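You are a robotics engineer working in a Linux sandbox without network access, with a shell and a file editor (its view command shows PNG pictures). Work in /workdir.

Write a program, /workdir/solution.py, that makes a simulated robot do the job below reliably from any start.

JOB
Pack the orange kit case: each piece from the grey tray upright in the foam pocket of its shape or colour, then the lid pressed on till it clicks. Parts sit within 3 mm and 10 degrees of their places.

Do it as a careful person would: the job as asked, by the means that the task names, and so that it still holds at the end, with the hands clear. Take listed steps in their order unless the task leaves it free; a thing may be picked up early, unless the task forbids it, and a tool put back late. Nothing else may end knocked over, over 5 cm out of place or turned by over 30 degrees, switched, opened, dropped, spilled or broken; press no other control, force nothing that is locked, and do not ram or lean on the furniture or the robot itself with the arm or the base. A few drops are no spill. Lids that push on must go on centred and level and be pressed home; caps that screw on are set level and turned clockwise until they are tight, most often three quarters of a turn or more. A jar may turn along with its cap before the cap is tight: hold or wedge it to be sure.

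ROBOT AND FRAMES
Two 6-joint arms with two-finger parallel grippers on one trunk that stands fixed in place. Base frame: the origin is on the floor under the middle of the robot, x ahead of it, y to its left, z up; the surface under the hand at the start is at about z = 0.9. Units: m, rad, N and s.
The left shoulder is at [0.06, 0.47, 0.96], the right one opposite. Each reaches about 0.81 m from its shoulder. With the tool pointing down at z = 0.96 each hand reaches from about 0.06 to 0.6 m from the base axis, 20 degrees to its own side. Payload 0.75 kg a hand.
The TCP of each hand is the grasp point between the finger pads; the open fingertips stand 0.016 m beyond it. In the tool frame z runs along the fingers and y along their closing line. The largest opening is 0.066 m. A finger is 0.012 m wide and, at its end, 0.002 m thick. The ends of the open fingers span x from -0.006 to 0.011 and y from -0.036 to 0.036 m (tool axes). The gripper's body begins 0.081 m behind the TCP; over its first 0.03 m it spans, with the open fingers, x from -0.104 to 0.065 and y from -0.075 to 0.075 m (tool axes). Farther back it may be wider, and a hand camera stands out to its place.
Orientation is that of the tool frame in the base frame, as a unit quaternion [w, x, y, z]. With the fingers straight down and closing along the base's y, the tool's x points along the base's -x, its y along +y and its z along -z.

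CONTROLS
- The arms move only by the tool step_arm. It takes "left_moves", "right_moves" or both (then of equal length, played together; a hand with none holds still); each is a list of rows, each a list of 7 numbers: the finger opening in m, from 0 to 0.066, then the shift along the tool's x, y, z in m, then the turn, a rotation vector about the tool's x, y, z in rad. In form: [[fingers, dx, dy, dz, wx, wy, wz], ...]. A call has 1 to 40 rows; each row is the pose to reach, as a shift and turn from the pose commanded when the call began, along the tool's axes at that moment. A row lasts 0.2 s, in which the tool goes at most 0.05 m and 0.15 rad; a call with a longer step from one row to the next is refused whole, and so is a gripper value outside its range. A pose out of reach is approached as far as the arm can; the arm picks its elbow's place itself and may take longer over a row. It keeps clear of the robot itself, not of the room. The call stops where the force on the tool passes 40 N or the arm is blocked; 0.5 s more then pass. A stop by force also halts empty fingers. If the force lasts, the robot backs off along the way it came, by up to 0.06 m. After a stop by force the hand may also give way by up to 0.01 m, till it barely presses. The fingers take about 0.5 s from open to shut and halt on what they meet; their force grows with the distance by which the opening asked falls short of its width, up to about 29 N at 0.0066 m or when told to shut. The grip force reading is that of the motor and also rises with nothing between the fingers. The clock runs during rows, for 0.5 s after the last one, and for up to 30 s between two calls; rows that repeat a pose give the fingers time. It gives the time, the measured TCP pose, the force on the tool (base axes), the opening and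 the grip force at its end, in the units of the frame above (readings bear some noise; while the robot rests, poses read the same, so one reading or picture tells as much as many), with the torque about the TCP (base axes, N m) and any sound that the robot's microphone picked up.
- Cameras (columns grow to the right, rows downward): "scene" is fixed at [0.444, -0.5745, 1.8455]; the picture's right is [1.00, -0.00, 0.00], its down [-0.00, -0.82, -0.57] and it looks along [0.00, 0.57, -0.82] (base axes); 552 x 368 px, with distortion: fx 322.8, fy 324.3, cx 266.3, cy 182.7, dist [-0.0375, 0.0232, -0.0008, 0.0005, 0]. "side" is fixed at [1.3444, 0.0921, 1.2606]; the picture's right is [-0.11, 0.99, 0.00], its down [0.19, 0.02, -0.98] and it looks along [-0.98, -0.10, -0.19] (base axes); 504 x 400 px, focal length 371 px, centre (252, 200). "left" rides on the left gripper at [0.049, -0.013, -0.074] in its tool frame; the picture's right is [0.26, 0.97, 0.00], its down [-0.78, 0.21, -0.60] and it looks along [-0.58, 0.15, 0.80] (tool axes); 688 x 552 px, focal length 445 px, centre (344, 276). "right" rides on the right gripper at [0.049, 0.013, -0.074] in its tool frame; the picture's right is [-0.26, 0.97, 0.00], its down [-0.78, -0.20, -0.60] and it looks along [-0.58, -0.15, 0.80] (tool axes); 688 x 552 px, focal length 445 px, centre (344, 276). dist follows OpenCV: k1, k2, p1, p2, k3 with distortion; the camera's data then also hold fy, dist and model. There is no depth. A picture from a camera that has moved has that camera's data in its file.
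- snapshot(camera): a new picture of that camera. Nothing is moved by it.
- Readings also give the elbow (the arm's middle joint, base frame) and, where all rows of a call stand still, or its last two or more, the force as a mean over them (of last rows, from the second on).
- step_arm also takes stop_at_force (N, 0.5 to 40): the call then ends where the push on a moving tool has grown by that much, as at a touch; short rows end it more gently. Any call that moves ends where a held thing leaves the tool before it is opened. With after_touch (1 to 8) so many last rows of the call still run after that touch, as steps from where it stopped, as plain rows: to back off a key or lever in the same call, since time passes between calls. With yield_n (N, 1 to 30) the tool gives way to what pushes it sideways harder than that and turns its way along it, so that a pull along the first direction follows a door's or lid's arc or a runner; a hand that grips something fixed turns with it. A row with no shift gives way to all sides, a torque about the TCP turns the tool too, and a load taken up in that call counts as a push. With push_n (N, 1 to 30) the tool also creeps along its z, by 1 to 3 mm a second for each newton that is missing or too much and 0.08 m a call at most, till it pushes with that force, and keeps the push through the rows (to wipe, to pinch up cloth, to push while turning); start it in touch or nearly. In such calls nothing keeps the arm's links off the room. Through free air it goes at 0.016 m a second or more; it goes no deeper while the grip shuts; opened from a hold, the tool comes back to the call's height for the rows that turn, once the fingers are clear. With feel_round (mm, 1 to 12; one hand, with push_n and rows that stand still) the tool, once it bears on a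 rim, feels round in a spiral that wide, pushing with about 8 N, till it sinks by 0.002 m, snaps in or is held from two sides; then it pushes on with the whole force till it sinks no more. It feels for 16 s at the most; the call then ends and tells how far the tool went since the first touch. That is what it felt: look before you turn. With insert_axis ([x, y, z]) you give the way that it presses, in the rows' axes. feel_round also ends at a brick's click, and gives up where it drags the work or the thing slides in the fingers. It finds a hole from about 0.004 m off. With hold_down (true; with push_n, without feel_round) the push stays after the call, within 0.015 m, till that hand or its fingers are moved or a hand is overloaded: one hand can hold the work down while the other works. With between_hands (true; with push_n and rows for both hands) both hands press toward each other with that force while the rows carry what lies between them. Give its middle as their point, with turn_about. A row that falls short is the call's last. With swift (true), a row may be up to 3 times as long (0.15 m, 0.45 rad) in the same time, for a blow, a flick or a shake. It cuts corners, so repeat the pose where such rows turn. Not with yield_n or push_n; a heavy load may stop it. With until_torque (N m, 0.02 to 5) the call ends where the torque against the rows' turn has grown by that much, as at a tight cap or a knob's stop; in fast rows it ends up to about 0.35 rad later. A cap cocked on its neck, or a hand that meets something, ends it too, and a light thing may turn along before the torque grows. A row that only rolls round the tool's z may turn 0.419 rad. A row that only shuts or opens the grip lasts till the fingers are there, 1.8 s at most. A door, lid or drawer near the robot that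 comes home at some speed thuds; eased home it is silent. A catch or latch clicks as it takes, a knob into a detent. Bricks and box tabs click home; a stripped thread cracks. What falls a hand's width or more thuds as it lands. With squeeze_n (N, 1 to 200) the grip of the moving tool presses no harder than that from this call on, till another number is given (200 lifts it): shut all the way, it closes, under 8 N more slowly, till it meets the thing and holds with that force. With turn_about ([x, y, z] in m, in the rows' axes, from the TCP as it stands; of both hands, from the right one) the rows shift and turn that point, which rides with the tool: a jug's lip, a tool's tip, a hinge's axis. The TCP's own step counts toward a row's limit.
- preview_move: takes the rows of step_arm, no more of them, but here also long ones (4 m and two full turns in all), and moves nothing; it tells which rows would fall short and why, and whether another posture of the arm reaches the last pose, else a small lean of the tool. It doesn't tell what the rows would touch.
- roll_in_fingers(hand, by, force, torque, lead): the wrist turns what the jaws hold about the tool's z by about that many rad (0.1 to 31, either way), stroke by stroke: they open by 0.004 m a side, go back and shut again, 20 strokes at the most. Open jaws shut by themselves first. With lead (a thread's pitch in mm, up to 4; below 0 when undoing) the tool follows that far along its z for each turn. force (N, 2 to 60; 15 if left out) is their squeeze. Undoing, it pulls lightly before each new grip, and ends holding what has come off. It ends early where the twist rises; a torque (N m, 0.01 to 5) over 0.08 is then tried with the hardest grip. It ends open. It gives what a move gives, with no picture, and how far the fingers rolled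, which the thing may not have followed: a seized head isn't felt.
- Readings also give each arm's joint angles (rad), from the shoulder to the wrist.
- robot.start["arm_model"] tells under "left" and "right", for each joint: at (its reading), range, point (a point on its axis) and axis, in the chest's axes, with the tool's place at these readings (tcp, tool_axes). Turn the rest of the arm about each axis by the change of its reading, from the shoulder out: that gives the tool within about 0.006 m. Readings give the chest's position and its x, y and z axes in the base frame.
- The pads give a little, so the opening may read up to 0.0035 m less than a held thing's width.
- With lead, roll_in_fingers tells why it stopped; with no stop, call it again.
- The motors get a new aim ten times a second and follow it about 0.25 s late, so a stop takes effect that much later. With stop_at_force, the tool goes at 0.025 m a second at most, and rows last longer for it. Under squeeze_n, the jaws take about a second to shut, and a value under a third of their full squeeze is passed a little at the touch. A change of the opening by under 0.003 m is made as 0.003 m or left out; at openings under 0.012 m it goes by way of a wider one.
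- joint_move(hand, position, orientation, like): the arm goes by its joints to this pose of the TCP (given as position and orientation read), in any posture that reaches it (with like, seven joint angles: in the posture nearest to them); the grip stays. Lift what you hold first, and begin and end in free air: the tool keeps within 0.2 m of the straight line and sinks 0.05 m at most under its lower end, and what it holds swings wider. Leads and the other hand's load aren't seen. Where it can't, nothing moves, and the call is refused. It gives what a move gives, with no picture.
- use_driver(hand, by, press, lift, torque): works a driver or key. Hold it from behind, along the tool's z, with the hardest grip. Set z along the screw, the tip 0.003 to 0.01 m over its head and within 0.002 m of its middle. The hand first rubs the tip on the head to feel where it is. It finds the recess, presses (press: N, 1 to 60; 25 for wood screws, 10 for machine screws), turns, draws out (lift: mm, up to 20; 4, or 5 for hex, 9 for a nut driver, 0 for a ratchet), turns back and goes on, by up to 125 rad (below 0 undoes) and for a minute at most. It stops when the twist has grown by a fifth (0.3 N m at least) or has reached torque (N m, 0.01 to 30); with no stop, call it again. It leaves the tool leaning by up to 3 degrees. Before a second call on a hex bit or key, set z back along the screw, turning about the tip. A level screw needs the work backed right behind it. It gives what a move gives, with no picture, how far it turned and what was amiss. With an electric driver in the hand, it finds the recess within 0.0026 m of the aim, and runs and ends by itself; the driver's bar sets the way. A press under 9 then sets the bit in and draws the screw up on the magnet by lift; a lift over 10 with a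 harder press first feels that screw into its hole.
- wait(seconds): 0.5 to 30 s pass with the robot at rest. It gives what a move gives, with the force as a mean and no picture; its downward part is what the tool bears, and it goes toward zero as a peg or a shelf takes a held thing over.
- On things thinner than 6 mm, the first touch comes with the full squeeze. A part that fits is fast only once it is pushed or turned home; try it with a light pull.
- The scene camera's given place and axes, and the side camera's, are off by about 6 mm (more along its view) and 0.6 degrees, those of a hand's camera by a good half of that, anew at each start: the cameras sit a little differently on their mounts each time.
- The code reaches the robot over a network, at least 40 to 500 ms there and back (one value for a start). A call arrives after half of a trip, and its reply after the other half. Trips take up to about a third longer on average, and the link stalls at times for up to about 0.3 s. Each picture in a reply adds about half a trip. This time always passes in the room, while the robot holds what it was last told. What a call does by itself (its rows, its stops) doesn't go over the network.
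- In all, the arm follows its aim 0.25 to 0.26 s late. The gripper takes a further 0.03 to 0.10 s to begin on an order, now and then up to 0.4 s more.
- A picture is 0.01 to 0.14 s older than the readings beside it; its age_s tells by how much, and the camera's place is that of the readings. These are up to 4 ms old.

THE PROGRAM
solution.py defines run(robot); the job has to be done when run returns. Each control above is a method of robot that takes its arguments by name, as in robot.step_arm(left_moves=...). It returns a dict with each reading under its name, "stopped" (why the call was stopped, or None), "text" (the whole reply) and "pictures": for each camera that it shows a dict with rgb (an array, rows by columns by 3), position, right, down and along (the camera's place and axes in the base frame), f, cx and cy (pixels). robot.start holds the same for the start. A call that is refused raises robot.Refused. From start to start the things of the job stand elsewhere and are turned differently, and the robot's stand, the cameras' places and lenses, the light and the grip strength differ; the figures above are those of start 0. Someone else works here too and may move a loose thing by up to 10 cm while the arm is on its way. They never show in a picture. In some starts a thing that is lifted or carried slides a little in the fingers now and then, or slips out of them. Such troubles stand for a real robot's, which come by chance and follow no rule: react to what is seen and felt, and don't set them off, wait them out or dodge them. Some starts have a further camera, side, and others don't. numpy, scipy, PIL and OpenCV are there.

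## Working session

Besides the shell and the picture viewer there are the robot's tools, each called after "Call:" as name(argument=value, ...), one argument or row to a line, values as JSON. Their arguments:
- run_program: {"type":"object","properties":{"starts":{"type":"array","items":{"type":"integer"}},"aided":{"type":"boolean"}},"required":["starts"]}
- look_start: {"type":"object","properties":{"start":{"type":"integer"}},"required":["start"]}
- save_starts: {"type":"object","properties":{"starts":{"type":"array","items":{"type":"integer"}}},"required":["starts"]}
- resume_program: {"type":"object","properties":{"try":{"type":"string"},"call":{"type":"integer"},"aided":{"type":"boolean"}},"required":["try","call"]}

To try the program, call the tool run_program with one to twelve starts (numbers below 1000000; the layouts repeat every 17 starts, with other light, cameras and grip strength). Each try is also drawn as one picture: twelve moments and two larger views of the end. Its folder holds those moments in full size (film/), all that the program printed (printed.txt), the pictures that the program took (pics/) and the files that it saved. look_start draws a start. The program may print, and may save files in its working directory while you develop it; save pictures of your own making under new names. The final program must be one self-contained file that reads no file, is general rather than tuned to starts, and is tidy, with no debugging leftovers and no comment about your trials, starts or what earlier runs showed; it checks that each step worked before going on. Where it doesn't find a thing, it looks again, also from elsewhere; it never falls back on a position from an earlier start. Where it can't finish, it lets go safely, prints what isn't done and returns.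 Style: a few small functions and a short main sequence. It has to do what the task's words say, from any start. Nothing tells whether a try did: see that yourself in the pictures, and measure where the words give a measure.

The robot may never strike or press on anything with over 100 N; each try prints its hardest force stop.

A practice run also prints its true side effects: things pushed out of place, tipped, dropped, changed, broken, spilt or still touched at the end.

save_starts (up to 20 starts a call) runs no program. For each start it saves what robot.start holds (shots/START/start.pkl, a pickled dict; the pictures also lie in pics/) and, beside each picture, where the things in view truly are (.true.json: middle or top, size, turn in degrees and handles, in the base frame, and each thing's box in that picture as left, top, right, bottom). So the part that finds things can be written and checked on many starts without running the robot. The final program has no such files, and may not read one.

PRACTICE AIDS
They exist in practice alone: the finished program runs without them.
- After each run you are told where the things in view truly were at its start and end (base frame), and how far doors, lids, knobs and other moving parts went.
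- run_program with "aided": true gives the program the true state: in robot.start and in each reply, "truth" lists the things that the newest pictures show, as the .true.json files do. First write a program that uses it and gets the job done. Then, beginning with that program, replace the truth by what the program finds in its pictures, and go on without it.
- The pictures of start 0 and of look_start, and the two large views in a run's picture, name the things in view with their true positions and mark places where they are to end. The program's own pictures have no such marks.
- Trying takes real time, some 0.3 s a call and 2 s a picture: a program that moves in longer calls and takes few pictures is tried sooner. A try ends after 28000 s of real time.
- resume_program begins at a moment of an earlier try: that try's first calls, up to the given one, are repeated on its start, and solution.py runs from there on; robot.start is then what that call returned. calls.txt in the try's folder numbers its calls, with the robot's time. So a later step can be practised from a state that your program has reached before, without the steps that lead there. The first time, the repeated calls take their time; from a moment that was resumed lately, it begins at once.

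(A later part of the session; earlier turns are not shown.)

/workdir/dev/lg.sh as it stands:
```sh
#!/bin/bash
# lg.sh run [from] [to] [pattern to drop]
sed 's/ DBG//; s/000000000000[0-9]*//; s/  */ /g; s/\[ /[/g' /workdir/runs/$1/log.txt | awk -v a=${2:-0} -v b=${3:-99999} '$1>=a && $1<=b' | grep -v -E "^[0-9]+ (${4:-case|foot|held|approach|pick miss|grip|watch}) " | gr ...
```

```bash
cd /workdir/runs; for r in 032_* 034_* 035_* 037_*; do printf "%s:%s " ${r#*start} "$(grep -E 'DBG lost' $r/log.txt | awk '{printf "%s,", substr($4,1,3)}')"; done; echo; grep -h "held thing left" 03[2457]_*/log.txt | sed 's/.*row \([0-9]*\).*/\1/' | tr '\n' ' '; echo; cd ../dev; ./lg.sh 038_start79 95 9999 'case|held|far|foot|grip|pick miss|letters' | cut -c1-130 | head -70
```

```text
0:lid,lid, 1:uni, 11:sea, 12:met,bat,col,met, 2:sea, 3: 4:col,col, 5:uni, 6: 7: 8: 9:col, 3:bat, 4:uni,uni,uni, 30: 31: 34: 35: 39:bat,uni, 40: 42:met,met, 43: 44: 45:bat,hot, 49: 50: 45:lid, 53: 54: 55: 56: 57: 58:col, 59: 60: 61: 63: 65:hot,hot,hot, 
8 8 7 8 7 6 10 7 6 8 10 5 8 7 7 18 6 14 12 8 10 8 8 12 6 8 7 8 
95 locate battery 0.74 144 True [516.4 305.5 928.2] 0.0
95 hop battery left slant 5 0.02 15.4 False [417.8 133.9]
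97 approach 0.74 198 [-0.4 0.5 -0.3 1.2 -0.6 -0.3]
106 set down [3.7 -4.1 20.1]
106 out of reach 0.8611834951989945
114 set down [5.2 -3.9 13.7]
114 out of reach 0.8608487010214589
122 set down [3. -3. 12.9]
126 other battery 0.4 198 0.59 198 [5.3 -0.4 -177.6 1.6 -0.5 -16.1]
126 locate battery 0.59 198 False [419.1 132.1 923.5] 0.7
128 locate battery 0.75 198 True [419.5 133.8 923.6] 0.0
128 hop battery right slant 55 0.036 10.2 True [578.8 -18.8]
131 approach 0.53 84 [0. -0.1 -0.7 -1. 0.8 0. ]
153 STOP step_arm stopped in row 5 (right hand): it sank and bears again, or is held from two sides; the commanded pose is now the
162 seated battery 0.68 236 [-0.1 -0.4 0.5 0.8 0.6 -0.3]
165 other sealant 0.35 345 0.48 339 [-8. 2.5 -7.4 0.6 1.8 0.1]
165 locate sealant 0.48 339 True [472.3 503.2 925.7] 0.0
165 hop sealant left slant 5 0.029 12.1 False [417.8 73.9]
167 approach 0.4 326 [0.2 -0.3 -0.1 -0.1 -0.5 0.7]
173 locate hot transmitter 0.54 251 True [632.3 291. 927. ] 8.4
173 hop hot transmitter left slant 30 0.021 6.3 True [509.3 20.3]
175 approach 0.51 253 [0.4 -0.4 1.3 -0.7 -0.2 0.9]
181 locate cold transmitter 0.57 259 True [499.2 170.5 926.9] 0.0
181 hop cold transmitter left slant 35 0.021 6.4 True [508.7 -22.7]
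183 approach 0.46 240 [0.1 0. -0. -0.5 0.8 -0.6]
189 locate radio 0.68 220 True [413.3 476. 926.2] 0.0
189 hop radio left slant 15 0.022 11.2 False [417.8 1.9]
191 approach 0.69 178 [0.3 -0.2 0.5 -0.3 0.1 -0.5]
197 locate union 0.57 247 True [546. 229.5 928. ] 0.0
197 hop union left slant 20 0.021 5.4 True [509.9 66.3]
199 approach 0.53 246 [0.1 0. 0.1 -0.2 0.4 -0.1]
205 locate union 0.54 246 True [575.4 317.5 927.3] 3.5
205 hop union left slant 15 0.021 5.2 True [510.6 114.3]
207 approach 0.5 243 [0.5 -0. 0. 0.3 0.4 -1. ]
213 locate sealant 0.48 336 True [472.5 502.6 926.6] 0.0
213 hop sealant left slant 5 0.029 11.1 False [417.8 73.9]
215 approach 0.42 324 [0.1 -0.2 -0.3 -0.1 0.3 0.1]
221 locate hot transmitter 0.53 255 True [633.2 290.3 928.5] 10.4
221 hop hot transmitter left slant 25 0.021 5.7 True [509.3 20.3]
223 approach 0.47 252 [0.1 -0.1 0.1 -0.3 0.2 -0.2]
229 locate cold transmitter 0.54 260 True [499.1 170.5 926.8] 0.0
229 hop cold transmitter left slant 35 0.021 5.9 True [508.7 -22.7]
231 approach 0.42 248 [0.1 0.1 -0.1 -0.4 0.3 -0.3]
237 locate radio 0.68 220 True [412.7 476. 925.4] 0.0
237 hop radio left slant 15 0.022 10.2 False [417.8 1.9]
239 approach 0.68 178 [0.3 -0.2 2.8 -0.6 0.1 0.2]
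245 locate union 0.57 244 False [548.1 228.3 927.6] 0.3
247 locate union 0.56 245 True [547.7 228.3 928.6] 0.0
247 hop union left slant 20 0.021 5.0 True [509.9 66.3]
249 approach 0.56 245 [0.1 -0.1 0.1 -0.2 -0. -0.6]
255 locate union 0.55 246 True [576.6 316.6 928.7] 0.0
255 hop union left slant 15 0.021 4.8 True [510.6 114.3]
257 approach 0.54 243 [0.2 -0.1 0.6 -0. 0.2 -0.7]
263 locate sealant 0.43 333 True [472.4 502.6 926.5] 0.0
263 hop sealant left slant 5 0.029 10.1 False [417.8 73.9]
265 approach 0.42 326 [0.2 -0.2 -0. -0. 0.2 -0.1]
271 locate hot transmitter 0.55 256 True [633.5 290.3 928.9] 10.7
271 hop hot transmitter left slant 25 0.021 5.4 True [509.3 20.3]
273 approach 0.47 252 [0.1 -0.1 -0.1 -0.3 0.3 -0.5]
279 locate cold transmitter 0.52 259 True [499.6 168. 927. ] 0.0
279 hop cold transmitter left slant 35 0.021 5.6 True [508.7 -22.7]
281 approach 0.45 243 [0.2 -0. -0. -0.1 0.5 -0.6]
287 locate radio 0.7 220 True [412.1 475.9 925.7] 0.0
287 hop radio left slant 15 0.022 9.6 False [417.8 1.9]
289 approach 0.66 178 [0.3 -0.2 1.1 -0.1 0.2 0.1]
295 locate union 0.61 249 False [550.5 226.2 926.7] 0.7
297 locate union 0.53 246 True [550.4 226.4 927.4] 0.0
297 hop union left slant 20 0.021 4.7 True [509.9 66.3]
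299 approach 0.56 245 [0.1 -0. 0. -0.5 -0.4 0.6]
305 locate union 0.52 244 True [578.7 315.4 928.1] 0.0
```

```bash
cd /workdir; ls; ls src dev runs | head -150; wc -l src/*.py
```

```text
__pycache__
dev
mont.py
pics
runs
shots
solution.py
src
src_032
src_035
start0
v
dev:
__pycache__
build.py
case_P.pkl
e1.py
e2.py
e3.py
e4.py
e40.py
e41.py
e42.py
e43.py
e5.py
ed.py
exp.py
exp_pack.py
f_drop.py
f_lid.py
harness.py
held_cases.pkl
kin.py
kin0.pkl
lg.sh
old
pp.py
u1.py
u10.py
u11.py
u12.py
u13.py
u14.py
u15.py
u16.py
u17.py
u18.py
u19.py
u2.py
u20.py
u21.py
u22.py
u23.py
u24.py
u25.py
u26.py
u3.py
u30.py
u31.py
u32.py
u33.py
u34.py
u35.py
u36.py
u37.py
u38.py
u39.py
u4.py
u40.py
u41.py
u42.py
u43.py
u5.py
u6.py
u7.py
u8.py
u9.py
util.py

runs:
002_start14
003_start0
004_start0
005_start0
006_start0
007_start10
007_start14
007_start16
007_start6
008_start10
009_start0
010_start0
011_start0
012_start0
013_start0
014_start0
015_start0
016_start0
017_start0
018_start0
019_start0
020_start0
021_start0
022_start0
023_start0
024_start1
025_start1
026_start13
027_start13
027_start14
028_start1
028_start14
029_start14
030_start1
030_start14
031_start10
031_start15
031_start16
031_start6
032_start0
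032_start1
032_start11
032_start12
032_start2
032_start3
032_start4
032_start5
032_start6
032_start7
032_start8
032_start9
033_start13
033_start14
033_start22
033_start23
033_start25
033_start26
033_start27
033_start28
033_start3
033_start32
033_start33
033_start4
034_start3
034_start4
035_start30
035_start31
035_start34
035_start35
035_start39
035_start40
035_start42
035_start43
035_start44
035_start45
035_start49
035_start50
036_start34
036_start45
036_start53
037_start45
037_start53
  235 src/arm.py
  212 src/bench.py
   62 src/calib.py
  102 src/find.py
   79 src/geo.py
  166 src/handle.py
   86 src/lid.py
   78 src/plan.py
  181 src/see.py
   97 src/shape.py
  185 src/task.py
   74 src/things.py
 1557 total
```

```bash
cd /workdir; cat src/arm.py
```

```text
from find import *
# ---------------------------------------------------------------- the arms

SHOULDERS = {"left": np.array([0.06, 0.47, 0.96]), "right": np.array([0.06, -0.47, 0.96])}
UPPER_ARM, CRANK, FOREARM, HAND = np.hypot(0.06, 0.3), np.arctan2(0.06, 0.3), 0.3, 0.1997
JOINT_LOW = np.array([-2.2, -1.5, 0.42, -2.2, 0.3, -2.95])
JOINT_HIGH = np.array([2.2, 1.19, 2.8, 2.2, 2.05, 2.95])
STIFFNESS = np.array([240, 240, 240, 55, 55, 55])  # N m per rad
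FRICTION = np.array([4, 0, 0, 2, 1.5, 4.5]) * 1e-3  # rad
SAG, DRAG = np.array([[0, 42, 28, 20, 30, 0], [0, 24, 20, 0, 0, 0]]) * 1e-3  # rad per m of lever
OPEN, FINGERTIP = 0.066, np.array([0.003, 0, 0.016])
CLEAR = TABLE + 0.09


def forward(q):
    """The tool's pose from the shoulder at these six joint angles."""
    upper = rz(q[0]) @ ry(q[1])
    fore = upper @ ry(q[2] - np.pi / 2)
    R = fore @ rx(q[3]) @ ry(q[4]) @ rx(q[5]) @ ry(np.pi / 2)
    return pose(R, upper @ [0.06, 0, 0.3] + FOREARM * fore[:, 0] + HAND * R[:, 2])


def inverse(T):
    """The joint angles for one or many poses from the shoulder; the elbow is straight where they are too far."""
    wrist = T[..., :3, 3] - HAND * T[..., :3, 2]
    swing, out = np.arctan2(wrist[..., 1], wrist[..., 0]), norm(wrist[..., :2], axis=-1)
    bend = np.arccos(np.clip(((wrist ** 2).sum(-1) - UPPER_ARM ** 2 - FOREARM ** 2) / (2 * UPPER_ARM * FOREARM), -1, 1))
    lift = np.arctan2(out, wrist[..., 2]) - np.arctan2(FOREARM * np.sin(bend), UPPER_ARM + FOREARM * np.cos(bend))
    fore = Rotation.from_euler("ZY", np.c_[np.ravel(swing), np.ravel(lift + bend - np.pi / 2)])
    M = fore.inv().as_matrix().reshape(T[..., :3, :3].shape) @ T[..., :3, :3] @ ry(-np.pi / 2)
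    return np.stack([swing, lift - CRANK, bend + CRANK, np.arctan2(M[..., 1, 0], -M[..., 2, 0]),
                     np.arccos(np.clip(M[..., 0, 0], -1, 1)), np.arctan2(M[..., 0, 1], M[..., 0, 2])], -1)


def levers(q):
    """How fast the tool sinks with each joint's angle."""
    return np.array([(forward(q) - forward(q + 1e-4 * joint))[2, 3] / 1e-4 for joint in np.eye(6)])


def slack(q):
    return np.minimum(q - JOINT_LOW, JOINT_HIGH - q).min(-1)


def pointing(yaw, tilt, roll=0):
    """The tool's axes with the fingers down, then tilted away toward the yaw (all in degrees)."""
    return rz(yaw * DEG) @ ry(-tilt * DEG) @ np.diag([-1.0, 1, -1]) @ rz(roll * DEG)


def between(A, B, stride, swing):
    """Poses from A to B on a straight line, no farther apart than a stride and a swing."""
    shift, rotation = (B - A)[:3, 3], turn_of(inv(A) @ B)
    count = int(max(norm(shift) / stride, norm(rotation) / swing)) + 1
    return [pose(A[:3, :3] @ turn(rotation * s), A[:3, 3] + shift * s) for s in np.linspace(0, 1, count + 1)]


def finger_section(opening, side, z):
    """The four corners of a finger (mm) at a place along the tool's z."""
    stations = [-81, -50, -42, -36, -30, 16]
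    x0, x1, thick = (np.interp(z, stations, x) for x in
                     ([-19, -15, -13.5, -12.3, -11.1, -1.7], [28, 30, 27, 20, 18.4, 8.3], [36, 30, 30, 21, 18.8, 0.8]))
    y0, y1 = sorted([side * opening / 2 / MM, side * (opening / 2 / MM + thick)])
    return np.array([[x1, y1, z], [x0, y1, z], [x0, y0, z], [x1, y0, z]])


def gripper_points(opening):
    """Points on the gripper's outside, in the tool's frame; the fingertips come first."""
    sections = [finger_section(opening, side, z) for z in (16, 8, 0, -8, -16, -24, -33, -42, -54, -68) for side in (1, -1)]
    fingers = sections + [(corners[:2] + corners[:1:-1]) / 2 for corners in sections[8:]]
    rail = [(x, y, z) for x in (-25, 30) for y in range(-75, 76, 25) for z in (-81, -111)]
    ends = [(x, y, z) for x, z in ((50, -66), (65, -78), (65, -105), (-55, -81), (-80, -83), (-104, -98), (-104, -130))
            for y in (-26, -9, 9, 26)]
    wrist = [(x, y, z) for x in (-35, 35) for y in (-35, 35) for z in (-150, -200)]
    return np.vstack(fingers + [rail, ends, wrist]) * MM


def finger_shape(opening):
    shape = Shape([Solid("black", finger_section(opening, s, -30), finger_section(opening, s, 16)) for s in (1, -1)], 1)
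    shape.edges = shape.edges[shape.edges[:, 2] > -29 * MM]
    return shape


class Arm:
    """One arm. It takes and gives true poses, and makes up for its joints' errors, sag and friction."""

    def __init__(self, robot, side):
        self.robot, self.side, self.shoulder = robot, side, SHOULDERS[side]
        self.errors = np.zeros(15)  # joint offsets, the shoulder's shift, the camera's twist on its mount
        self.trim = np.zeros(6)
        self.opening, self.thing, self.held = OPEN, None, None  # what the hand holds, and its pose in the tool's frame
        self.view, self.clicked = None, False
        self.note(robot.start, lost=True)
        self.mount = inv(shifted(forward(self.q), self.shoulder)) @ View(robot.start["pictures"][side]).T
        self.mount_readings = [np.zeros(6)]
        self.home = shifted(pose(rz(0.5 * np.sign(self.shoulder[1]))) @ pose(pointing(0, 0), [0.22, 0, 0.17]), self.shoulder)

    def note(self, reply, lost=False):
        w, x, y, z = reply[self.side + "_orientation"]
        self.q = inverse(pose(Rotation.from_quat([x, y, z, w]).as_matrix(), reply[self.side + "_position"] - self.shoulder))
        self.width, self.force = reply[self.side + "_gripper_width"], np.array(reply[self.side + "_ft_force"])
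        self.reply = reply
        if self.thing:
            self.thing.T = self.tool @ self.held
        self.clicked |= bool(re.search("heard:.*(snap|click)", reply["text"]))
        if lost or reply.get("stopped"):
            self.aim, self.lost = self.aim_for(self.q), True

    def aim_for(self, q, way=0, force=0):
        """The pose to command so that the joints, turning that way, end at q and the tool bears down with a force."""
        lever = levers(q)
        return forward(q + self.trim + lever * (force / STIFFNESS - SAG) + way * (FRICTION + DRAG * abs(lever)))

    def tool_at(self, q):
        return shifted(forward(q + self.errors[:6]), self.shoulder + self.errors[6:9])

    def joints_for(self, T):
        return inverse(shifted(T, -self.shoulder - self.errors[6:9])) - self.errors[:6]

    @property
    def tool(self):
        return self.tool_at(self.q)

    @property
    def camera(self):
        """The camera's true pose in the tool's frame."""
        return twisted(self.mount, self.errors[9:], FINGERTIP)

    def snapshot(self):
        self.view = view = View(self.robot.snapshot(camera=self.side)["pictures"][self.side])
        read = shifted(view.T, -self.shoulder)
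        self.mount_readings.append(twist_between(self.mount, inv(forward(self.q)) @ read, FINGERTIP))
        mount = twisted(self.mount, np.median(self.mount_readings, axis=0), FINGERTIP)
        self.q = view.q = inverse(read @ inv(mount))
        view.T = self.camera
        for side in (1, -1):
            for ends in ((16, -36), (-38, -68)):
                view.cover(np.vstack([finger_section(self.width, side, z) for z in ends]) * MM, 9)
        view.T = self.tool @ self.camera
        return view

    def play(self, aims, **options):
        """Command these poses one after the other; False if the robot stopped short."""
        aims = [T for A, B in zip([self.aim] + aims, aims) for T in between(A, B, 0.045, 0.14)[1:]]
        while aims:
            steps = [inv(self.aim) @ T for T in aims[:40]]
            count = next((k for k, D in enumerate(steps) if norm(turn_of(D)) > 2.8), len(steps))
            rows = [[float(x) for x in (self.opening, *D[:3, 3], *turn_of(D))] for D in steps[:count]]
            self.aim, aims = aims[count - 1], aims[count:]
            self.note(self.robot.step_arm(**{self.side + "_moves": rows}, **options))
            if self.reply["stopped"]:
                return False
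        return True

    def drive(self, legs, free=True, **options):
        """Follow legs of joint angles, leading each moving joint by its friction; learn from the miss in free air."""
        aims = []
        for leg in legs:
            for k, q in enumerate(leg):
                change = leg[min(k + 3, len(leg) - 1)] - leg[max(k - 3, 0)]
                aims.append(self.aim_for(q, np.sign(change) * (abs(change) > 0.0012)))
            aims.append(aims[-1])
        if (done := self.play(aims, **options)) and free and self.miss(self.tool_at(legs[-1][-1])) < 12 * MM:
            self.trim = np.clip(self.trim + 0.5 * (legs[-1][-1] - self.q), -0.03, 0.03)
        return done

    def leg(self, A, B, stride=0.03):
        return self.joints_for(np.array(between(A, B, stride, 0.1)))

    def move(self, T, stride=0.02, **options):
        """Go to a pose on a straight line."""
        return self.drive([self.leg(self.tool, T, stride)], **options)

    def miss(self, T, point=FINGERTIP):
        """How far the arm is from a pose, at one or more points of the tool; a degree counts as half a millimetre."""
        return max(norm(apply(self.tool, point) - apply(T, point), axis=-1).max(), norm(turn_of(inv(T) @ self.tool)) / DEG * 0.5 * MM)

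    def settle(self, T, within, point=FINGERTIP, tries=5):
        for _ in range(tries):
            if self.miss(T, point) < within or not self.move(T) or self.miss(T) > 12 * MM:
                break
        return self.miss(T, point) < 2 * within

    def lowest(self, T):
        load = [apply(self.held, self.thing.kind.shape.corners)] if self.thing else []
        return (np.vstack([gripper_points(self.opening)] + load) @ T[..., 2, :3].T).min(0) + T[..., 2, 3]

    def raised(self, T):
        """The pose lifted clear of all things, and drawn in as far as that needs."""
        T = shifted(T, UP * max(CLEAR - self.lowest(T), 0))
        while self.joints_for(T)[2] < JOINT_LOW[2]:
            T = shifted(T, 0.004 * unit((self.shoulder - T[:3, 3]) * [1, 1, 0]))
        return T

    def find_aim(self):
        """Make the commanded pose a known one again, after a stop or a call that chose its own way."""
        x, y, z, w = Rotation.from_matrix(self.aim[:3, :3]).as_quat().tolist()
        like = np.insert(inverse(self.aim) * ([-1, 1, 1, -1, 1, -1] if self.side == "left" else 1), 2, 0)
        with suppress(self.robot.Refused):
            self.note(self.robot.joint_move(hand=self.side, position=(self.aim[:3, 3] + self.shoulder).tolist(),
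                                            orientation=[w, x, y, z], like=like.tolist()))
            self.lost = False

    def travel(self, T):
        """Go to a pose by way of free air: up, over and down."""
        if self.lost:
            self.move(self.raised(shifted(self.tool, 0.01 * UP)), free=False)
            self.find_aim()
        start, end = self.raised(self.tool), self.raised(T)
        a, b = self.joints_for(start), self.joints_for(end)
        count = int(max(norm(turn_of(inv(start) @ end)) / 0.12, abs(b - a)[:3].max() / 0.06, norm(b - a) / 0.16)) + 2
        over = self.joints_for(np.array([self.raised(self.tool_at(q)) for q in np.linspace(a, b, count)]))
        up, down = self.leg(self.tool, start, 0.025), self.leg(end, T, 0.025)
        return self.drive([leg for leg in (up, over, down) if leg is over or norm(leg[-1] - leg[0]) > 0.004])

    def park(self):
        for _ in range(3):
            if self.miss(self.raised(self.home)) > 0.03:
                self.travel(self.raised(self.home))

    def grip(self, opening):
        self.opening, self.thing = min(opening, OPEN), None
        self.play([self.aim])

    def hold(self, thing, held):
        self.thing, self.held, thing.T = thing, held, self.tool @ held

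    def viewpoints(self, target, distance, floor=CLEAR):
        """Tool poses in reach, with their joint angles, at which the camera has the target between the fingers."""
        bearing = np.arctan2(*(target - self.shoulder)[1::-1]) / DEG
        place = apply(self.camera, distance * unit(np.array([0, -0.26, 1])))
        poses = np.array([pose(R, target - R @ place) for R in (
            pointing(bearing + yaw, tilt, roll) for yaw in (-60, -30, 0, 30, 60) for tilt in (-25, -10, 5, 20, 35, 50)
            for roll in (-150, -100, -60, -25, 0, 25, 60, 100, 150))])
        q, steepness = self.joints_for(poses), unit(poses[:, :3, :3] @ (self.camera[:3, 3] - place))[:, 2]
        good = (slack(q) > 0.04) & (self.lowest(poses) > floor) & (steepness > 0.55)
        return poses[good], q[good]
```

```bash
cd /workdir; cat src/handle.py
```

```text
from bench import *
# ---------------------------------------------------------------- picking up and setting down

PINCH = np.array([0.003, 0, 0.005])
IN_HAND = [0.01, 0.08, 0.02, 0.004, 0.001, 0.004]  # how a thing may slide between the fingers


def load_pose(view, kind, held):
    """A held thing's pose in the tool's frame: where it was, unless the view shows that it has slid, or slid far."""
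    def fit_from(T, spread=IN_HAND, reach=24):
        return fit([view], kind.shape, T, spread, reach=reach, pivot=PINCH)

    def worth(match):
        return match.quality * match.count ** 0.5 * (abs(apply(match.T @ inv(held), PINCH)[1]) < 2 * MM)

    kept, slid = fit_from(held, [0.005] * 3 + [0.001] * 3, 0), fit_from(held)
    best = slid if slid.quality > 1.03 * kept.quality else kept
    print("DBG held", kind.name, round(kept.quality, 2), round(slid.quality, 2), best.count, twist_between(held, best.T, PINCH) / ([DEG] * 3 + [MM] * 3))
    if best.quality > 0.45 or kind is LID:
        return best.T
    tried = [fit_from(twisted(held, [0, pitch * DEG, 0, x * MM, 0, z * MM], PINCH))
             for pitch in range(-30, 31, 10) for x in range(-15, 16, 5) for z in range(0, 25, 6)]
    far = max((fit_from(match.T) for match in sorted(tried, key=worth)[-8:]), key=worth)
    print("DBG far" + " slid" * int(far.quality > 0.4 and worth(far) > 1.4 * worth(best)), round(far.quality, 2), far.count, round(worth(far) / (worth(best) + 1e-9), 2), twist_between(held, far.T, PINCH) / ([DEG] * 3 + [MM] * 3))
    return far.T if far.quality > 0.4 and worth(far) > 1.4 * worth(best) else best.T


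def still_holds(arm):
    """Whether the load is still between the fingers; if not, it is to be searched for under the hand."""
    if (thing := arm.thing) and arm.width < 0.008:
        print("DBG lost", thing.kind.name)
        arm.grip(OPEN)
        thing.near, thing.T, thing.view = levelled(arm.tool, TABLE)[:3, 3], None, None
    return arm.thing is not None


def see_load(arm, view):
    """Note how the held thing sits between the fingers in a view, and mask it there. False if it is gone."""
    if not still_holds(arm):
        return False
    thing = arm.thing
    arm.hold(thing, load_pose(view.placed(arm.camera), thing.kind, arm.held))
    view.cover(apply(thing.T, thing.kind.shape.corners), 4)
    return True


def pick(bench, thing, hop):
    """Take a thing and lift it. False if it is not where it was, or the fingers did not get it."""
    arm, grasp, shape = hop.arm, inv(thing.T) @ hop.pick, thing.kind.shape
    bench.use(arm)
    arm.opening = min(hop.width + 2 * PLAY, OPEN)
    arm.travel(shifted(hop.pick, 0.04 * UP))
    match = fit([arm.snapshot()], shape, thing.T, [0.005, 0.005, 0.02, 0.004, 0.004, 0.002], bench.others(thing), 24)
    print("DBG approach", round(match.quality, 2), match.count, twist_between(thing.T, match.T, thing.centre) / ([DEG] * 3 + [MM] * 3))
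    if match.quality < (0.12 if thing.setbacks else 0.25):
        thing.T = thing.view = None
        return False
    target = match.T @ grasp
    arm.settle(shifted(target, 0.032 * UP), 2.5 * MM)
    arm.move(target, 0.01, free=False)
    print("DBG pick miss", (apply(arm.tool, FINGERTIP) - apply(target, FINGERTIP)) / MM)
    if arm.miss(target) < 7 * MM and arm.force[2] < 10 and arm.settle(target, 2.3 * MM, tries=4):
        held = inv(arm.tool) @ match.T
        thing.origins.append(match.T)
        arm.grip(0)
        print("DBG grip", arm.width, hop.width, arm.reply[arm.side + "_grip_force"], (apply(arm.tool, FINGERTIP) - apply(target, FINGERTIP)) / MM)
        if -0.005 < arm.width - hop.width < 0.004:
            arm.hold(thing, shifted(held, (inv(grasp) - held)[:3, 3] * [0, 1, 0]))
            arm.move(arm.raised(arm.tool), 0.015)
            return see_load(arm, arm.snapshot())
    release(arm, thing, max(hop.width, arm.width * (arm.opening == 0)))
    return False


def release(arm, thing, width):
    """Open the fingers a little and lift them off."""
    arm.grip(width + 2 * PLAY)
    arm.move(arm.raised(shifted(arm.tool, 0.02 * UP)), 0.012, free=False)
    thing.view = None


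def within_reach(bench, arm, places):
    """The first place, or if the load has slid so that it is out of reach, the easiest like turn of any; else None."""
    thing, grasp = arm.thing, Grasp(inv(arm.held), arm.width, 0)
    if slack(arm.joints_for(places[0] @ grasp.T)) > -0.02:
        return places[0]
    costs, tools = zip(*(reach_costs(arm, thing.kind, [grasp], T, 0.03, bench.others(thing), thing.area, 0.003)
                         for T in places))
    print("DBG out of reach", np.min(costs))
    return tools[np.argmin(costs)][0] @ arm.held if np.isfinite(costs).any() else None


def set_down(bench, arm, places):
    """Put the held thing down, at the first of these places if the arm gets there. False if it was lost on the way."""
    thing, place = arm.thing, places[0]
    for attempt in range(3):
        bench.use(arm)
        if (reached := within_reach(bench, arm, places)) is not None:
            place = reached
        arm.travel(shifted(place, 0.025 * UP) @ inv(arm.held))
        if not see_load(arm, arm.snapshot()):
            return False
        if attempt == 2 or within_reach(bench, arm, [place]) is place:
            arm.settle(shifted(place, 0.008 * UP) @ inv(arm.held), 2 * MM, arm.held[:3, 3])
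            arm.move(shifted(place, -0.002 * UP) @ inv(arm.held), 0.004, free=False)
            print("DBG set down", (thing.T - place)[:3, 3] / MM)
            if norm((thing.T - place)[:3, 3]) < 0.007:
                break
            places = places[1:] + places[:1]
    release(arm, thing, arm.width)
    return True


def feel_round(arm):
    """Press down lightly and feel round for the way in."""
    rows, down = [[0.0] * 7] * 5, (arm.aim[:3, :3].T @ -UP).tolist()
    arm.note(arm.robot.step_arm(**{arm.side + "_moves": rows}, push_n=10, feel_round=4, insert_axis=down), lost=True)


def bring_over(bench, arm, place):
    """Look at the case with the piece in hand and bring the piece over its place there. Gives the case as seen."""
    def hover():
        return bench.case.T @ levelled(place, (FOAM_TOP + 9) * MM) @ inv(arm.held)

    view = bench.look(apply(bench.case.T, place[:3, 3] * [0.8, 0.5, 2]), 0.21, [arm], toward=arm.joints_for(hover()))
    if not (view and see_load(arm, view)):
        return None
    if bench.see_case([view], arm.thing) is None:
        bench.find_case()
    elif slack(arm.joints_for(hover())) > -0.02:
        arm.travel(hover())
        if see_load(arm, close := arm.snapshot()):
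            return bench.see_case([view, close], arm.thing)
    return None


def insert(bench, thing, arm, place):
    """Lower the held piece into its pocket (place: in the case's frame) and let go. False if it did not go in."""
    def tool_at(height):
        return case @ levelled(place, height * MM) @ inv(arm.held)

    def depth():
        print("DBG foot", (inv(case) @ arm.tool @ arm.held)[:3, 3] / MM - [*place[:2, 3] / MM, FOAM_TOP], turn_of(arm.tool @ inv(tool_at(0))) / DEG, arm.force)
        return FOAM_TOP - (inv(case) @ thing.T)[2, 3] / MM

    for attempt in range(5):
        over = arm.thing and within_reach(bench, arm, [bench.case.T @ levelled(place, (FOAM_TOP + 9) * MM)])
        if over is None:
            break
        place = levelled(inv(bench.case.T) @ over, POCKET_FLOOR * MM)
        if (case := bring_over(bench, arm, place)) is None:
            continue
        if arm.settle(tool_at(FOAM_TOP + 5), 1.2 * MM, arm.held[:3, 3]) or depth() > -9:
            depth()  # DBG
            arm.move(tool_at(FOAM_TOP - 9), 0.004, free=False)
        if attempt > 0 and depth() < -6:
            break
        if attempt > 0 and depth() < 1.5:
            feel_round(arm)
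        if depth() > 1.5:
            arm.move(tool_at(POCKET_FLOOR + 3), 0.005, free=False)
        if depth() > 6:
            release(arm, thing, arm.width)
            thing.T, thing.packed = bench.case.T @ place, True
            return True
    return False
```

```bash
cd /workdir; cat src/bench.py src/task.py
```

```text
from plan import *
# ---------------------------------------------------------------- keeping track of things

GOOD = 0.42
LOOSE = [0.05, 0.05, 0.1, 0.006, 0.006, 0.003]


class Thing:
    """A thing of the kit.

    seat: its place in the case; T: its pose, None while not found; view: the last one that showed it;
    near, area: where to look for it first, and where at all; origins: where it has been picked up.
    """

    def __init__(self, kind, x=0, y=0, z=0):
        self.kind, self.seat = kind, pose(p=np.array([x, y, z]) * MM)
        self.T, self.view, self.origins = None, None, []
        self.near, self.area = np.array([0.45, 0.3, TABLE]), REACH
        self.packed, self.setbacks = False, 0

    @property
    def centre(self):
        return apply(self.T, self.kind.shape.centre)

    @property
    def may_be_reversed(self):
        return self.kind is BATTERY and lean_of(self.T) > 45 * DEG


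def tidy_pose(kind, T):
    """A round thing's pose, spun about its axis so that its y is level."""
    if kind.folds < 24:
        return T
    across = unit(np.cross(UP, T[:3, 2])) if lean_of(T) > 1e-3 else np.array([0, 1.0, 0])
    across = unit(across - T[:3, 2] * (across @ T[:3, 2]))
    return pose(np.c_[np.cross(across, T[:3, 2]), across, T[:3, 2]], T[:3, 3])


class Bench:
    """The robot's arms and what they know of the things on the table."""

    def __init__(self, robot):
        self.robot, self.arms, self.active = robot, [Arm(robot, side) for side in SHOULDERS], None
        self.case, self.lid = Thing(CASE), Thing(LID, z=LID_SEAT)
        self.case.near, self.lid.near = np.array([0.5, -0.05, TABLE]), np.array([0.48, -0.33, TABLE])
        self.pieces = [Thing(*pocket, POCKET_FLOOR) for pocket in POCKETS]
        self.bare = None

    def others(self, *things):
        return [(t.kind.shape, t.T) for t in [self.case, self.lid] + self.pieces if t not in things and t.T is not None]

    def place_case(self, T):
        """Note where the case stands; what is packed goes with it."""
        was, self.case.T = self.case.T, levelled(T, TABLE)
        for piece in self.pieces:
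            if piece.packed:
                piece.T = self.case.T @ inv(was) @ piece.T

    def see_case(self, views, load=None):
        """The case's pose as the hands' views show it; None if it is not near where it was."""
        spread, others = [0.005, 0.005, 0.03, 0.01, 0.01, 0.002], self.others(self.case, load)
        for reach in (12, 60)[:3 - len(views)]:
            match = fit(views, CASE.shape, self.case.T, spread, others, reach)
            last = fit(views[-1:], CASE.shape, match.T, [1e-4] * 6, others)
            print("DBG case", round(match.quality, 2), match.count, round(last.quality, 2), last.count, twist_between(self.case.T, match.T, self.case.T[:3, 3]) / ([DEG] * 3 + [MM] * 3))
            if match.quality > 0.42 and match.count > 70 and (last.quality > 0.3 or last.count < 50):
                self.place_case(match.T)
                return match.T
        return None

    def find_case(self):
        """Search for the case after it has been moved; it is taken to be where it was if it can't be found."""
        was, packed = self.case.T, [(piece, piece.T) for piece in self.pieces if piece.packed]
        for thing in [self.case] + [piece for piece, _ in packed]:
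            thing.T = thing.view = None
        self.case.near = was[:3, 3]
        found = self.locate(self.case)
        now, self.case.T = self.case.T, was
        for piece, T in packed:
            piece.T = T
        self.place_case(now if found else was)
        return found

    def other(self, arm):
        return self.arms[arm is self.arms[0]]

    def use(self, arm):
        """Send the other arm home before this one moves."""
        self.other(arm).park()
        self.active = arm

    def look(self, target, distance, arms=None, about=None, unlike=None, toward=None):
        """A picture of a target from the best viewpoint, unlike an earlier view if one is given; None if none is in reach."""
        best = np.inf, None, None
        for arm in arms or self.arms:
            poses, q = arm.viewpoints(target, distance)
            eyes = (poses @ arm.camera)[:, :3, 3]
            rays = unit(eyes - target)
            cost = 0.15 * norm(q - arm.q, axis=1) + 2 * abs(rays[:, 2] - 0.88) + 0.4 * (arm is not self.active)
            if toward is not None:
                cost += 0.6 * norm(q - toward, axis=1)
            if about and about.may_be_reversed:
                cost -= 5 * abs(rays @ about.T[:3, 2])
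            for shape, T in self.others(about) if about in self.pieces else ():
                cost += 0.3 * shape.hides(apply(inv(T), target - 0.01 * UP), apply(inv(T), eyes), 0.004) * (shape.radius < 0.1)
            if arm.thing:
                marks = apply(self.case.T if self.case.T is not None else pose(p=target), CASE.shape.edges[::8, :3])
                cost += [4 - 4 * arm.view.placed(T @ arm.camera).sees(marks, ()).mean() for T in poses]
            if unlike is not None:
                cost += step(rays @ unit(unlike.T[:3, 3] - target), np.cos(0.6), 1)
            if len(cost) and cost.min() < best[0]:
                best = cost.min(), arm, poses[cost.argmin()]
        if (arm := best[1]) is None:
            return self.look(target, distance + 0.05, arms, about, unlike, toward) if distance < 0.4 else None
        self.use(arm)
        if not arm.thing:
            arm.opening = OPEN
        arm.travel(best[2])
        return arm.snapshot()

    def spot(self, thing, view, best=None):
        """The best match of a thing in a view, upright or lying, or None; one at hand stays unless clearly beaten."""
        least = 70 if thing in self.pieces else 200
        for upright in (True, False) if thing.kind.rests else (True,):
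            if best is None or best.quality < 0.67 or best.count < 2 * least:
                bar = 1.2 * merit(best) if best else 0
                best = next((m for m in spot(view, thing.kind, self.others(thing), upright, thing.area) if merit(m) > bar
                             and m.quality > GOOD and m.count > least and self.is_likely(thing, view, m)), best)
        return best

    def is_likely(self, thing, view, match, strict=True):
        """Whether a match is in the thing's area and clear of the table and other things; the radio is checked further."""
        centre, others = apply(match.T, thing.kind.shape.centre), self.others(thing)
        sunk = apply(match.T, thing.kind.shape.corners)[:, 2].min() < TABLE - 0.016
        free = within(thing.area, centre) and not sunk and clearance(centre[None], others)[0] > 0.002
        return free and (thing.kind is not RADIO or is_radio(view, match, others, strict))

    def discover(self, thing, view):
        if match := self.spot(thing, view):
            thing.T, thing.view = match.T, view
            print("DBG found", thing.kind.name, thing.centre / MM, round(lean_of(thing.T) / DEG), round(match.quality, 2), match.count)

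    def search(self, near, things):
        """Look over the table, outward from a place, until these things are found."""
        xs, ys = (np.arange(low + 0.08, high - 0.07, 0.04) for low, high in things[0].area.T)
        places = np.array([(x, y, TABLE + 0.02) for x in xs for y in ys])
        looks, view = np.zeros(len(places)), None
        for _ in range(30):
            missing = [thing for thing in things if thing.T is None]
            if not missing:
                return True
            target = places[(norm(places - near, axis=1) + 0.2 * looks).argmin()]
            looks += norm(places - target, axis=1) < 0.05
            if (view := self.look(target, 0.32, unlike=view)) is None:
                continue
            looks += np.all([view.is_free(view.pixels(places + [0.025 * x, 0.025 * y, 0.02 * x * y]))
                             for x in (-1, 1) for y in (-1, 1)], axis=0) & (norm(places - target, axis=1) < 0.2)
            for thing in missing:
                self.discover(thing, view)
        return False

    def refine(self, thing, view, match):
        """Take over a match in a new view. True if the thing's last view agrees, which makes its pose exact."""
        shape, others, last = thing.kind.shape, self.others(thing), thing.view
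        gap = apply(match.T, shape.centre) - thing.centre
        thing.T, thing.view = match.T, view
        for share in (0, 1)[:1 + (norm(gap) < 0.009)] if last else ():
            views = [last.placed(shifted(last.T, share * gap)), view]
            if (both := fit(views, shape, match.T, LOOSE, others, 8)).quality > max(0.8 * match.quality, 0.38):
                if lean_of(both.T) < 3 * DEG:
                    both = fit(views, shape, levelled(both.T), [1e-4, 1e-4] + LOOSE[2:], others)
                thing.T = tidy_pose(thing.kind, both.T)
                return True
        return False

    def review(self, view, but):
        """Check the other loose pieces in a view: forget those that are not there any more, note those that turn up."""
        for piece in (p for p in self.pieces if not p.packed and p not in [but] + [arm.thing for arm in self.arms]):
            if piece.T is not None:
                match = fit([view], piece.kind.shape, piece.T, LOOSE, self.others(piece), 16)
                if match.count > 120 and match.quality > GOOD:
                    self.refine(piece, view, match)
                elif match.count > 120 and match.quality < 0.25:
                    print("DBG gone", piece.kind.name, round(match.quality, 2), match.count)
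                    piece.near, piece.T, piece.view = piece.centre, None, None
            if piece.T is None:
                self.discover(piece, view)

    def locate(self, thing):
        """Look at a thing until two views agree on its pose; search for it if it is not where it was."""
        righted = False
        for _ in range(7):
            if thing.T is None and not self.search(thing.near, [thing]):
                return False
            thing.near = thing.centre
            view = self.look(thing.near, 0.14 + thing.kind.shape.radius, about=thing, unlike=thing.view)
            match = view and fit([view], thing.kind.shape, thing.T, LOOSE, self.others(thing), 20)
            if view and (other := self.spot(thing, view, match)) is not match:
                print("DBG other", thing.kind.name, round(match.quality, 2), match.count, round(other.quality, 2), other.count, twist_between(match.T, other.T, thing.centre) / ([DEG] * 3 + [MM] * 3))
                match, righted = other, False
            if not match or match.quality < 0.3 or not self.is_likely(thing, view, match, strict=False):
                print("DBG not there", thing.kind.name)
                thing.T = thing.view = None
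                continue
            exact = self.refine(thing, view, match)
            print("DBG locate", thing.kind.name, round(match.quality, 2), match.count, exact, thing.centre / MM, (lean_of(thing.T) / DEG).round(1))
            self.review(view, thing)
            if thing.may_be_reversed and (T := lettered_end_up(view, thing.T)) is not None:
                thing.T, righted = T, True
            if exact and (righted or not thing.may_be_reversed):
                return True
        return False
from lid import *
# ---------------------------------------------------------------- packing

PIECE_AREA, LID_AREA = np.array([[[-0.3, -0.28], [0.18, 0.63]], [[-0.3, -0.52], [0.18, 0.2]]])  # round the case


def prepare(bench):
    """Find the case, calibrate both arms on it, map the bare table, find the lid and bring the case within reach."""
    for arm in bench.arms:
        arm.park()
    for _ in range(3):
        scene = View(bench.robot.snapshot(camera="scene")["pictures"]["scene"])
        seen = bench.spot(bench.case, scene)
        bench.case.T = seen and seen.T
        case = levelled(bench.case.T, TABLE) if bench.search(bench.case.near, [bench.case]) else None
        for arm, spread in zip(bench.arms[::-1], (0.01, 0.0002)):
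            if case is not None:
                bench.use(arm)
                case = calibrate(arm, case, spread)
        if case is not None:
            bench.case.T, bench.case.view, bench.lid.area = case, None, case[:2, 3] + LID_AREA
            for piece in bench.pieces:
                piece.area = case[:2, 3] + PIECE_AREA
            bench.bare = bare_table(scene.placed(case @ inv(seen.T) @ scene.T) if seen else scene, case)
            bench.locate(bench.lid)
            draw_case_in(bench)
            return True
    return False


def draw_case_in(bench):
    """If the empty case stands far off, hook the shut fingers into a pocket and draw it up to 4 cm nearer."""
    arm, goal = bench.arms[1], max(bench.case.T[0, 3] - 0.04, 0.52)
    for _ in range(3):
        if (pull := np.array([goal - bench.case.T[0, 3], 0, 0]))[0] > -0.012:
            return
        pocket = apply(bench.case.T, np.array([4, -30, FOAM_TOP - 6]) * MM)
        R = pointing(np.arctan2(*(pocket - arm.shoulder)[1::-1]) / DEG, 35)
        hook = pose(R, pocket - R @ PINCH)
        bench.use(arm)
        arm.opening = 0
        arm.travel(shifted(hook, 0.025 * UP))
        arm.settle(shifted(hook, 0.02 * UP), 1.5 * MM)
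        arm.move(hook, 0.005, free=False)
        print("DBG hook", (arm.tool - hook)[:3, 3] / MM, arm.force)
        arm.move(shifted(hook, pull - [0.008, 0, 0]), 0.005, free=False)
        print("DBG hook", (arm.tool - hook)[:3, 3] / MM, arm.force)
        arm.move(shifted(arm.tool, [0.003, 0, 0.03]), 0.01, free=False)
        bench.place_case(shifted(bench.case.T, pull))
        if bench.see_case([bench.look(bench.case.centre, 0.27)]) is None:
            bench.find_case()


def stops(bench, thing):
    """Poses in which a thing could rest: the lid turned where it is or was, a piece on the bare table before the case."""
    (points, radius), kind, others = bench.bare, thing.kind, bench.others(thing)
    if kind is LID:
        turned = [levelled(T, TABLE) @ pose(rz(angle * DEG)) for T in [thing.T] + thing.origins for angle in range(-30, 31, 15)]
        return [T for T in turned if clearance(apply(T, kind.shape.edges[:, :3]), others).min() > 0.015]
    if not len(points):
        return []
    radius = np.minimum(radius, np.min([s.distance(apply(inv(T), points + 0.01 * UP)) for s, T in others], axis=0))
    found, ways = [], [kind.resting(STANDING, yaw * DEG, 0) for yaw in range(0, 360 // kind.folds, 15)]
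    if lean_of(thing.T) > 45 * DEG:
        lying = thing.T[:3, :3] if abs(lean_of(thing.T) / DEG - 90) < 20 else kind.rests[0]
        ways += [kind.resting(lying, yaw * DEG, 0) for yaw in range(0, 360, 45)]
    for y in bench.case.T[1, 3] + np.array([-0.09, -0.02, 0.05, 0.12]):
        middle = points[(radius - 0.4 * abs(points[:, 1] - y)).argmax()]
        for T in ways:
            T = shifted(T, middle - apply(T, kind.shape.centre) * [1, 1, 0])
            nearest = norm(apply(T, kind.shape.corners[::3])[:, None, :2] - points[:, :2], axis=2).argmin(1)
            if radius[nearest].min() > 0.012:
                found.append(T)
    return found


def next_hop(bench, thing):
    """The way to carry a piece next: into its pocket, or to a stop where it can be taken hold of anew."""
    route = bench.arms, thing.kind, thing.T, [bench.case.T @ shifted(thing.seat, 0.006 * UP)]
    room = bench.others(thing), thing.area, min(thing.setbacks, 3) * 2.5 * MM
    hop = plan(*route, [], *room)
    return hop if hop and hop.cost < 9 else plan(*route, stops(bench, thing), *room)


def check_seats(bench, pieces):
    """Look from two sides whether these pieces stand on their pockets' floors; those that don't count as loose."""
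    sights, view = [], None
    for _ in range(4):
        middle, distance = np.mean([p.centre for p in pieces], axis=0), 0.2 if len(pieces) == 1 else 0.27
        view = bench.look(middle, distance, about=pieces[0], unlike=view)
        if (seen := view and bench.see_case([view])) is None:
            sights = []
            bench.find_case()
        elif len(sights := sights + [(view, seen)]) == 2:
            break
    views = [view.placed(bench.case.T @ inv(seen) @ view.T) for view, seen in sights]
    for piece in pieces:
        match = fit(views, piece.kind.shape, piece.T, [0.04, 0.04, 0.03, 0.001, 0.001, 0.005], bench.others(piece), 12)
        print("DBG seated", piece.kind.name, round(match.quality, 2), match.count, twist_between(piece.T, match.T, piece.T[:3, 3]) / ([DEG] * 3 + [MM] * 3))
        off = abs(match.T - piece.T)[:3, 3].max()
        if not views or match.quality > 0.28 and off < (3 + min(piece.setbacks, 2)) * MM and lean_of(match.T) < 6 * DEG:
            continue
        if len(pieces) > 1:
            check_seats(bench, [piece])
        else:
            piece.near, piece.T, piece.packed, piece.setbacks = piece.centre, None, False, piece.setbacks + 1


def claim_seat(bench, thing):
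    """Count a piece as packed if it stands in a pocket of its kind already."""
    for other in bench.pieces:
        seat = bench.case.T @ other.seat
        if other.kind is thing.kind and not other.packed and abs(thing.T - seat)[:3, 3].max() < 4 * MM and lean_of(thing.T) < 6 * DEG:
            thing.seat, other.seat = other.seat, thing.seat
            thing.T, thing.packed = pose(levelled(thing.T)[:3, :3], seat[:3, 3]), True
    return thing.packed


def carry(bench, thing):
    """Take a thing into its place or one stop nearer to it. False if that failed; what would not go in is put back."""
    if not bench.locate(thing):
        return False
    if claim_seat(bench, thing):
        return True
    if not (hop := next_hop(bench, thing)):
        print("DBG no plan", thing.kind.name)
        thing.T = thing.view = None
        return False
    arm, place, spares = hop.arm, inv(bench.case.T) @ hop.place, stops(bench, thing)
    G = inv(thing.T) @ hop.pick; print("DBG hop", thing.kind.name, arm.side, "slant", round(np.arctan2(-G[2, 0], -G[2, 2]) / DEG), hop.width, round(hop.cost, 1), hop.last, hop.place[:2, 3] / MM)
    if not pick(bench, thing, hop):
        return False
    if hop.last and (fit_lid if thing is bench.lid else insert)(bench, thing, arm, place):
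        return True
    return arm.thing and set_down(bench, arm, [thing.origins[-1] if hop.last else hop.place] + spares) and not hop.last


def pack(bench):
    """Put each piece into its pocket; one that gives trouble waits till the others have had their turn."""
    for _ in range(36):
        if all(piece.packed for piece in bench.pieces):
            check_seats(bench, bench.pieces)
        loose = sorted((p for p in bench.pieces if not p.packed and p.setbacks < 7), key=lambda p: p.setbacks)
        if not loose:
            break
        missing = [piece for piece in loose if piece.T is None and piece.setbacks < 4]
        if missing and not bench.search(missing[0].near, missing):
            for piece in missing:
                piece.setbacks += 2 * (piece.T is None)
            continue
        if not carry(bench, piece := loose[0]):
            piece.setbacks += 1
        elif piece.packed:
            check_seats(bench, [piece])
    return all(piece.packed for piece in bench.pieces)


def close(bench):
    for _ in range(7):
        if not bench.lid.packed and not carry(bench, bench.lid):
            bench.lid.setbacks += 1


def withdraw(bench):
    """Put back what a hand still holds, and park both arms."""
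    for arm in bench.arms:
        if arm.thing:
            set_down(bench, arm, arm.thing.origins[-1:])
        arm.park()


def run(robot):
    bench = Bench(robot)
    for _ in range(3):
        try:
            if (bench.bare or prepare(bench)) and pack(bench):
                close(bench)
            break
        except Exception as error:
            print("Interrupted by", repr(error))
            import traceback, sys; print("DBG", traceback.format_exc())
        finally:
            withdraw(bench)
    undone = [thing.kind.name for thing in bench.pieces + [bench.lid] if not thing.packed]
    print("Not in place: " + ", ".join(undone) if undone else "The case is packed and its lid has clicked shut.")
```

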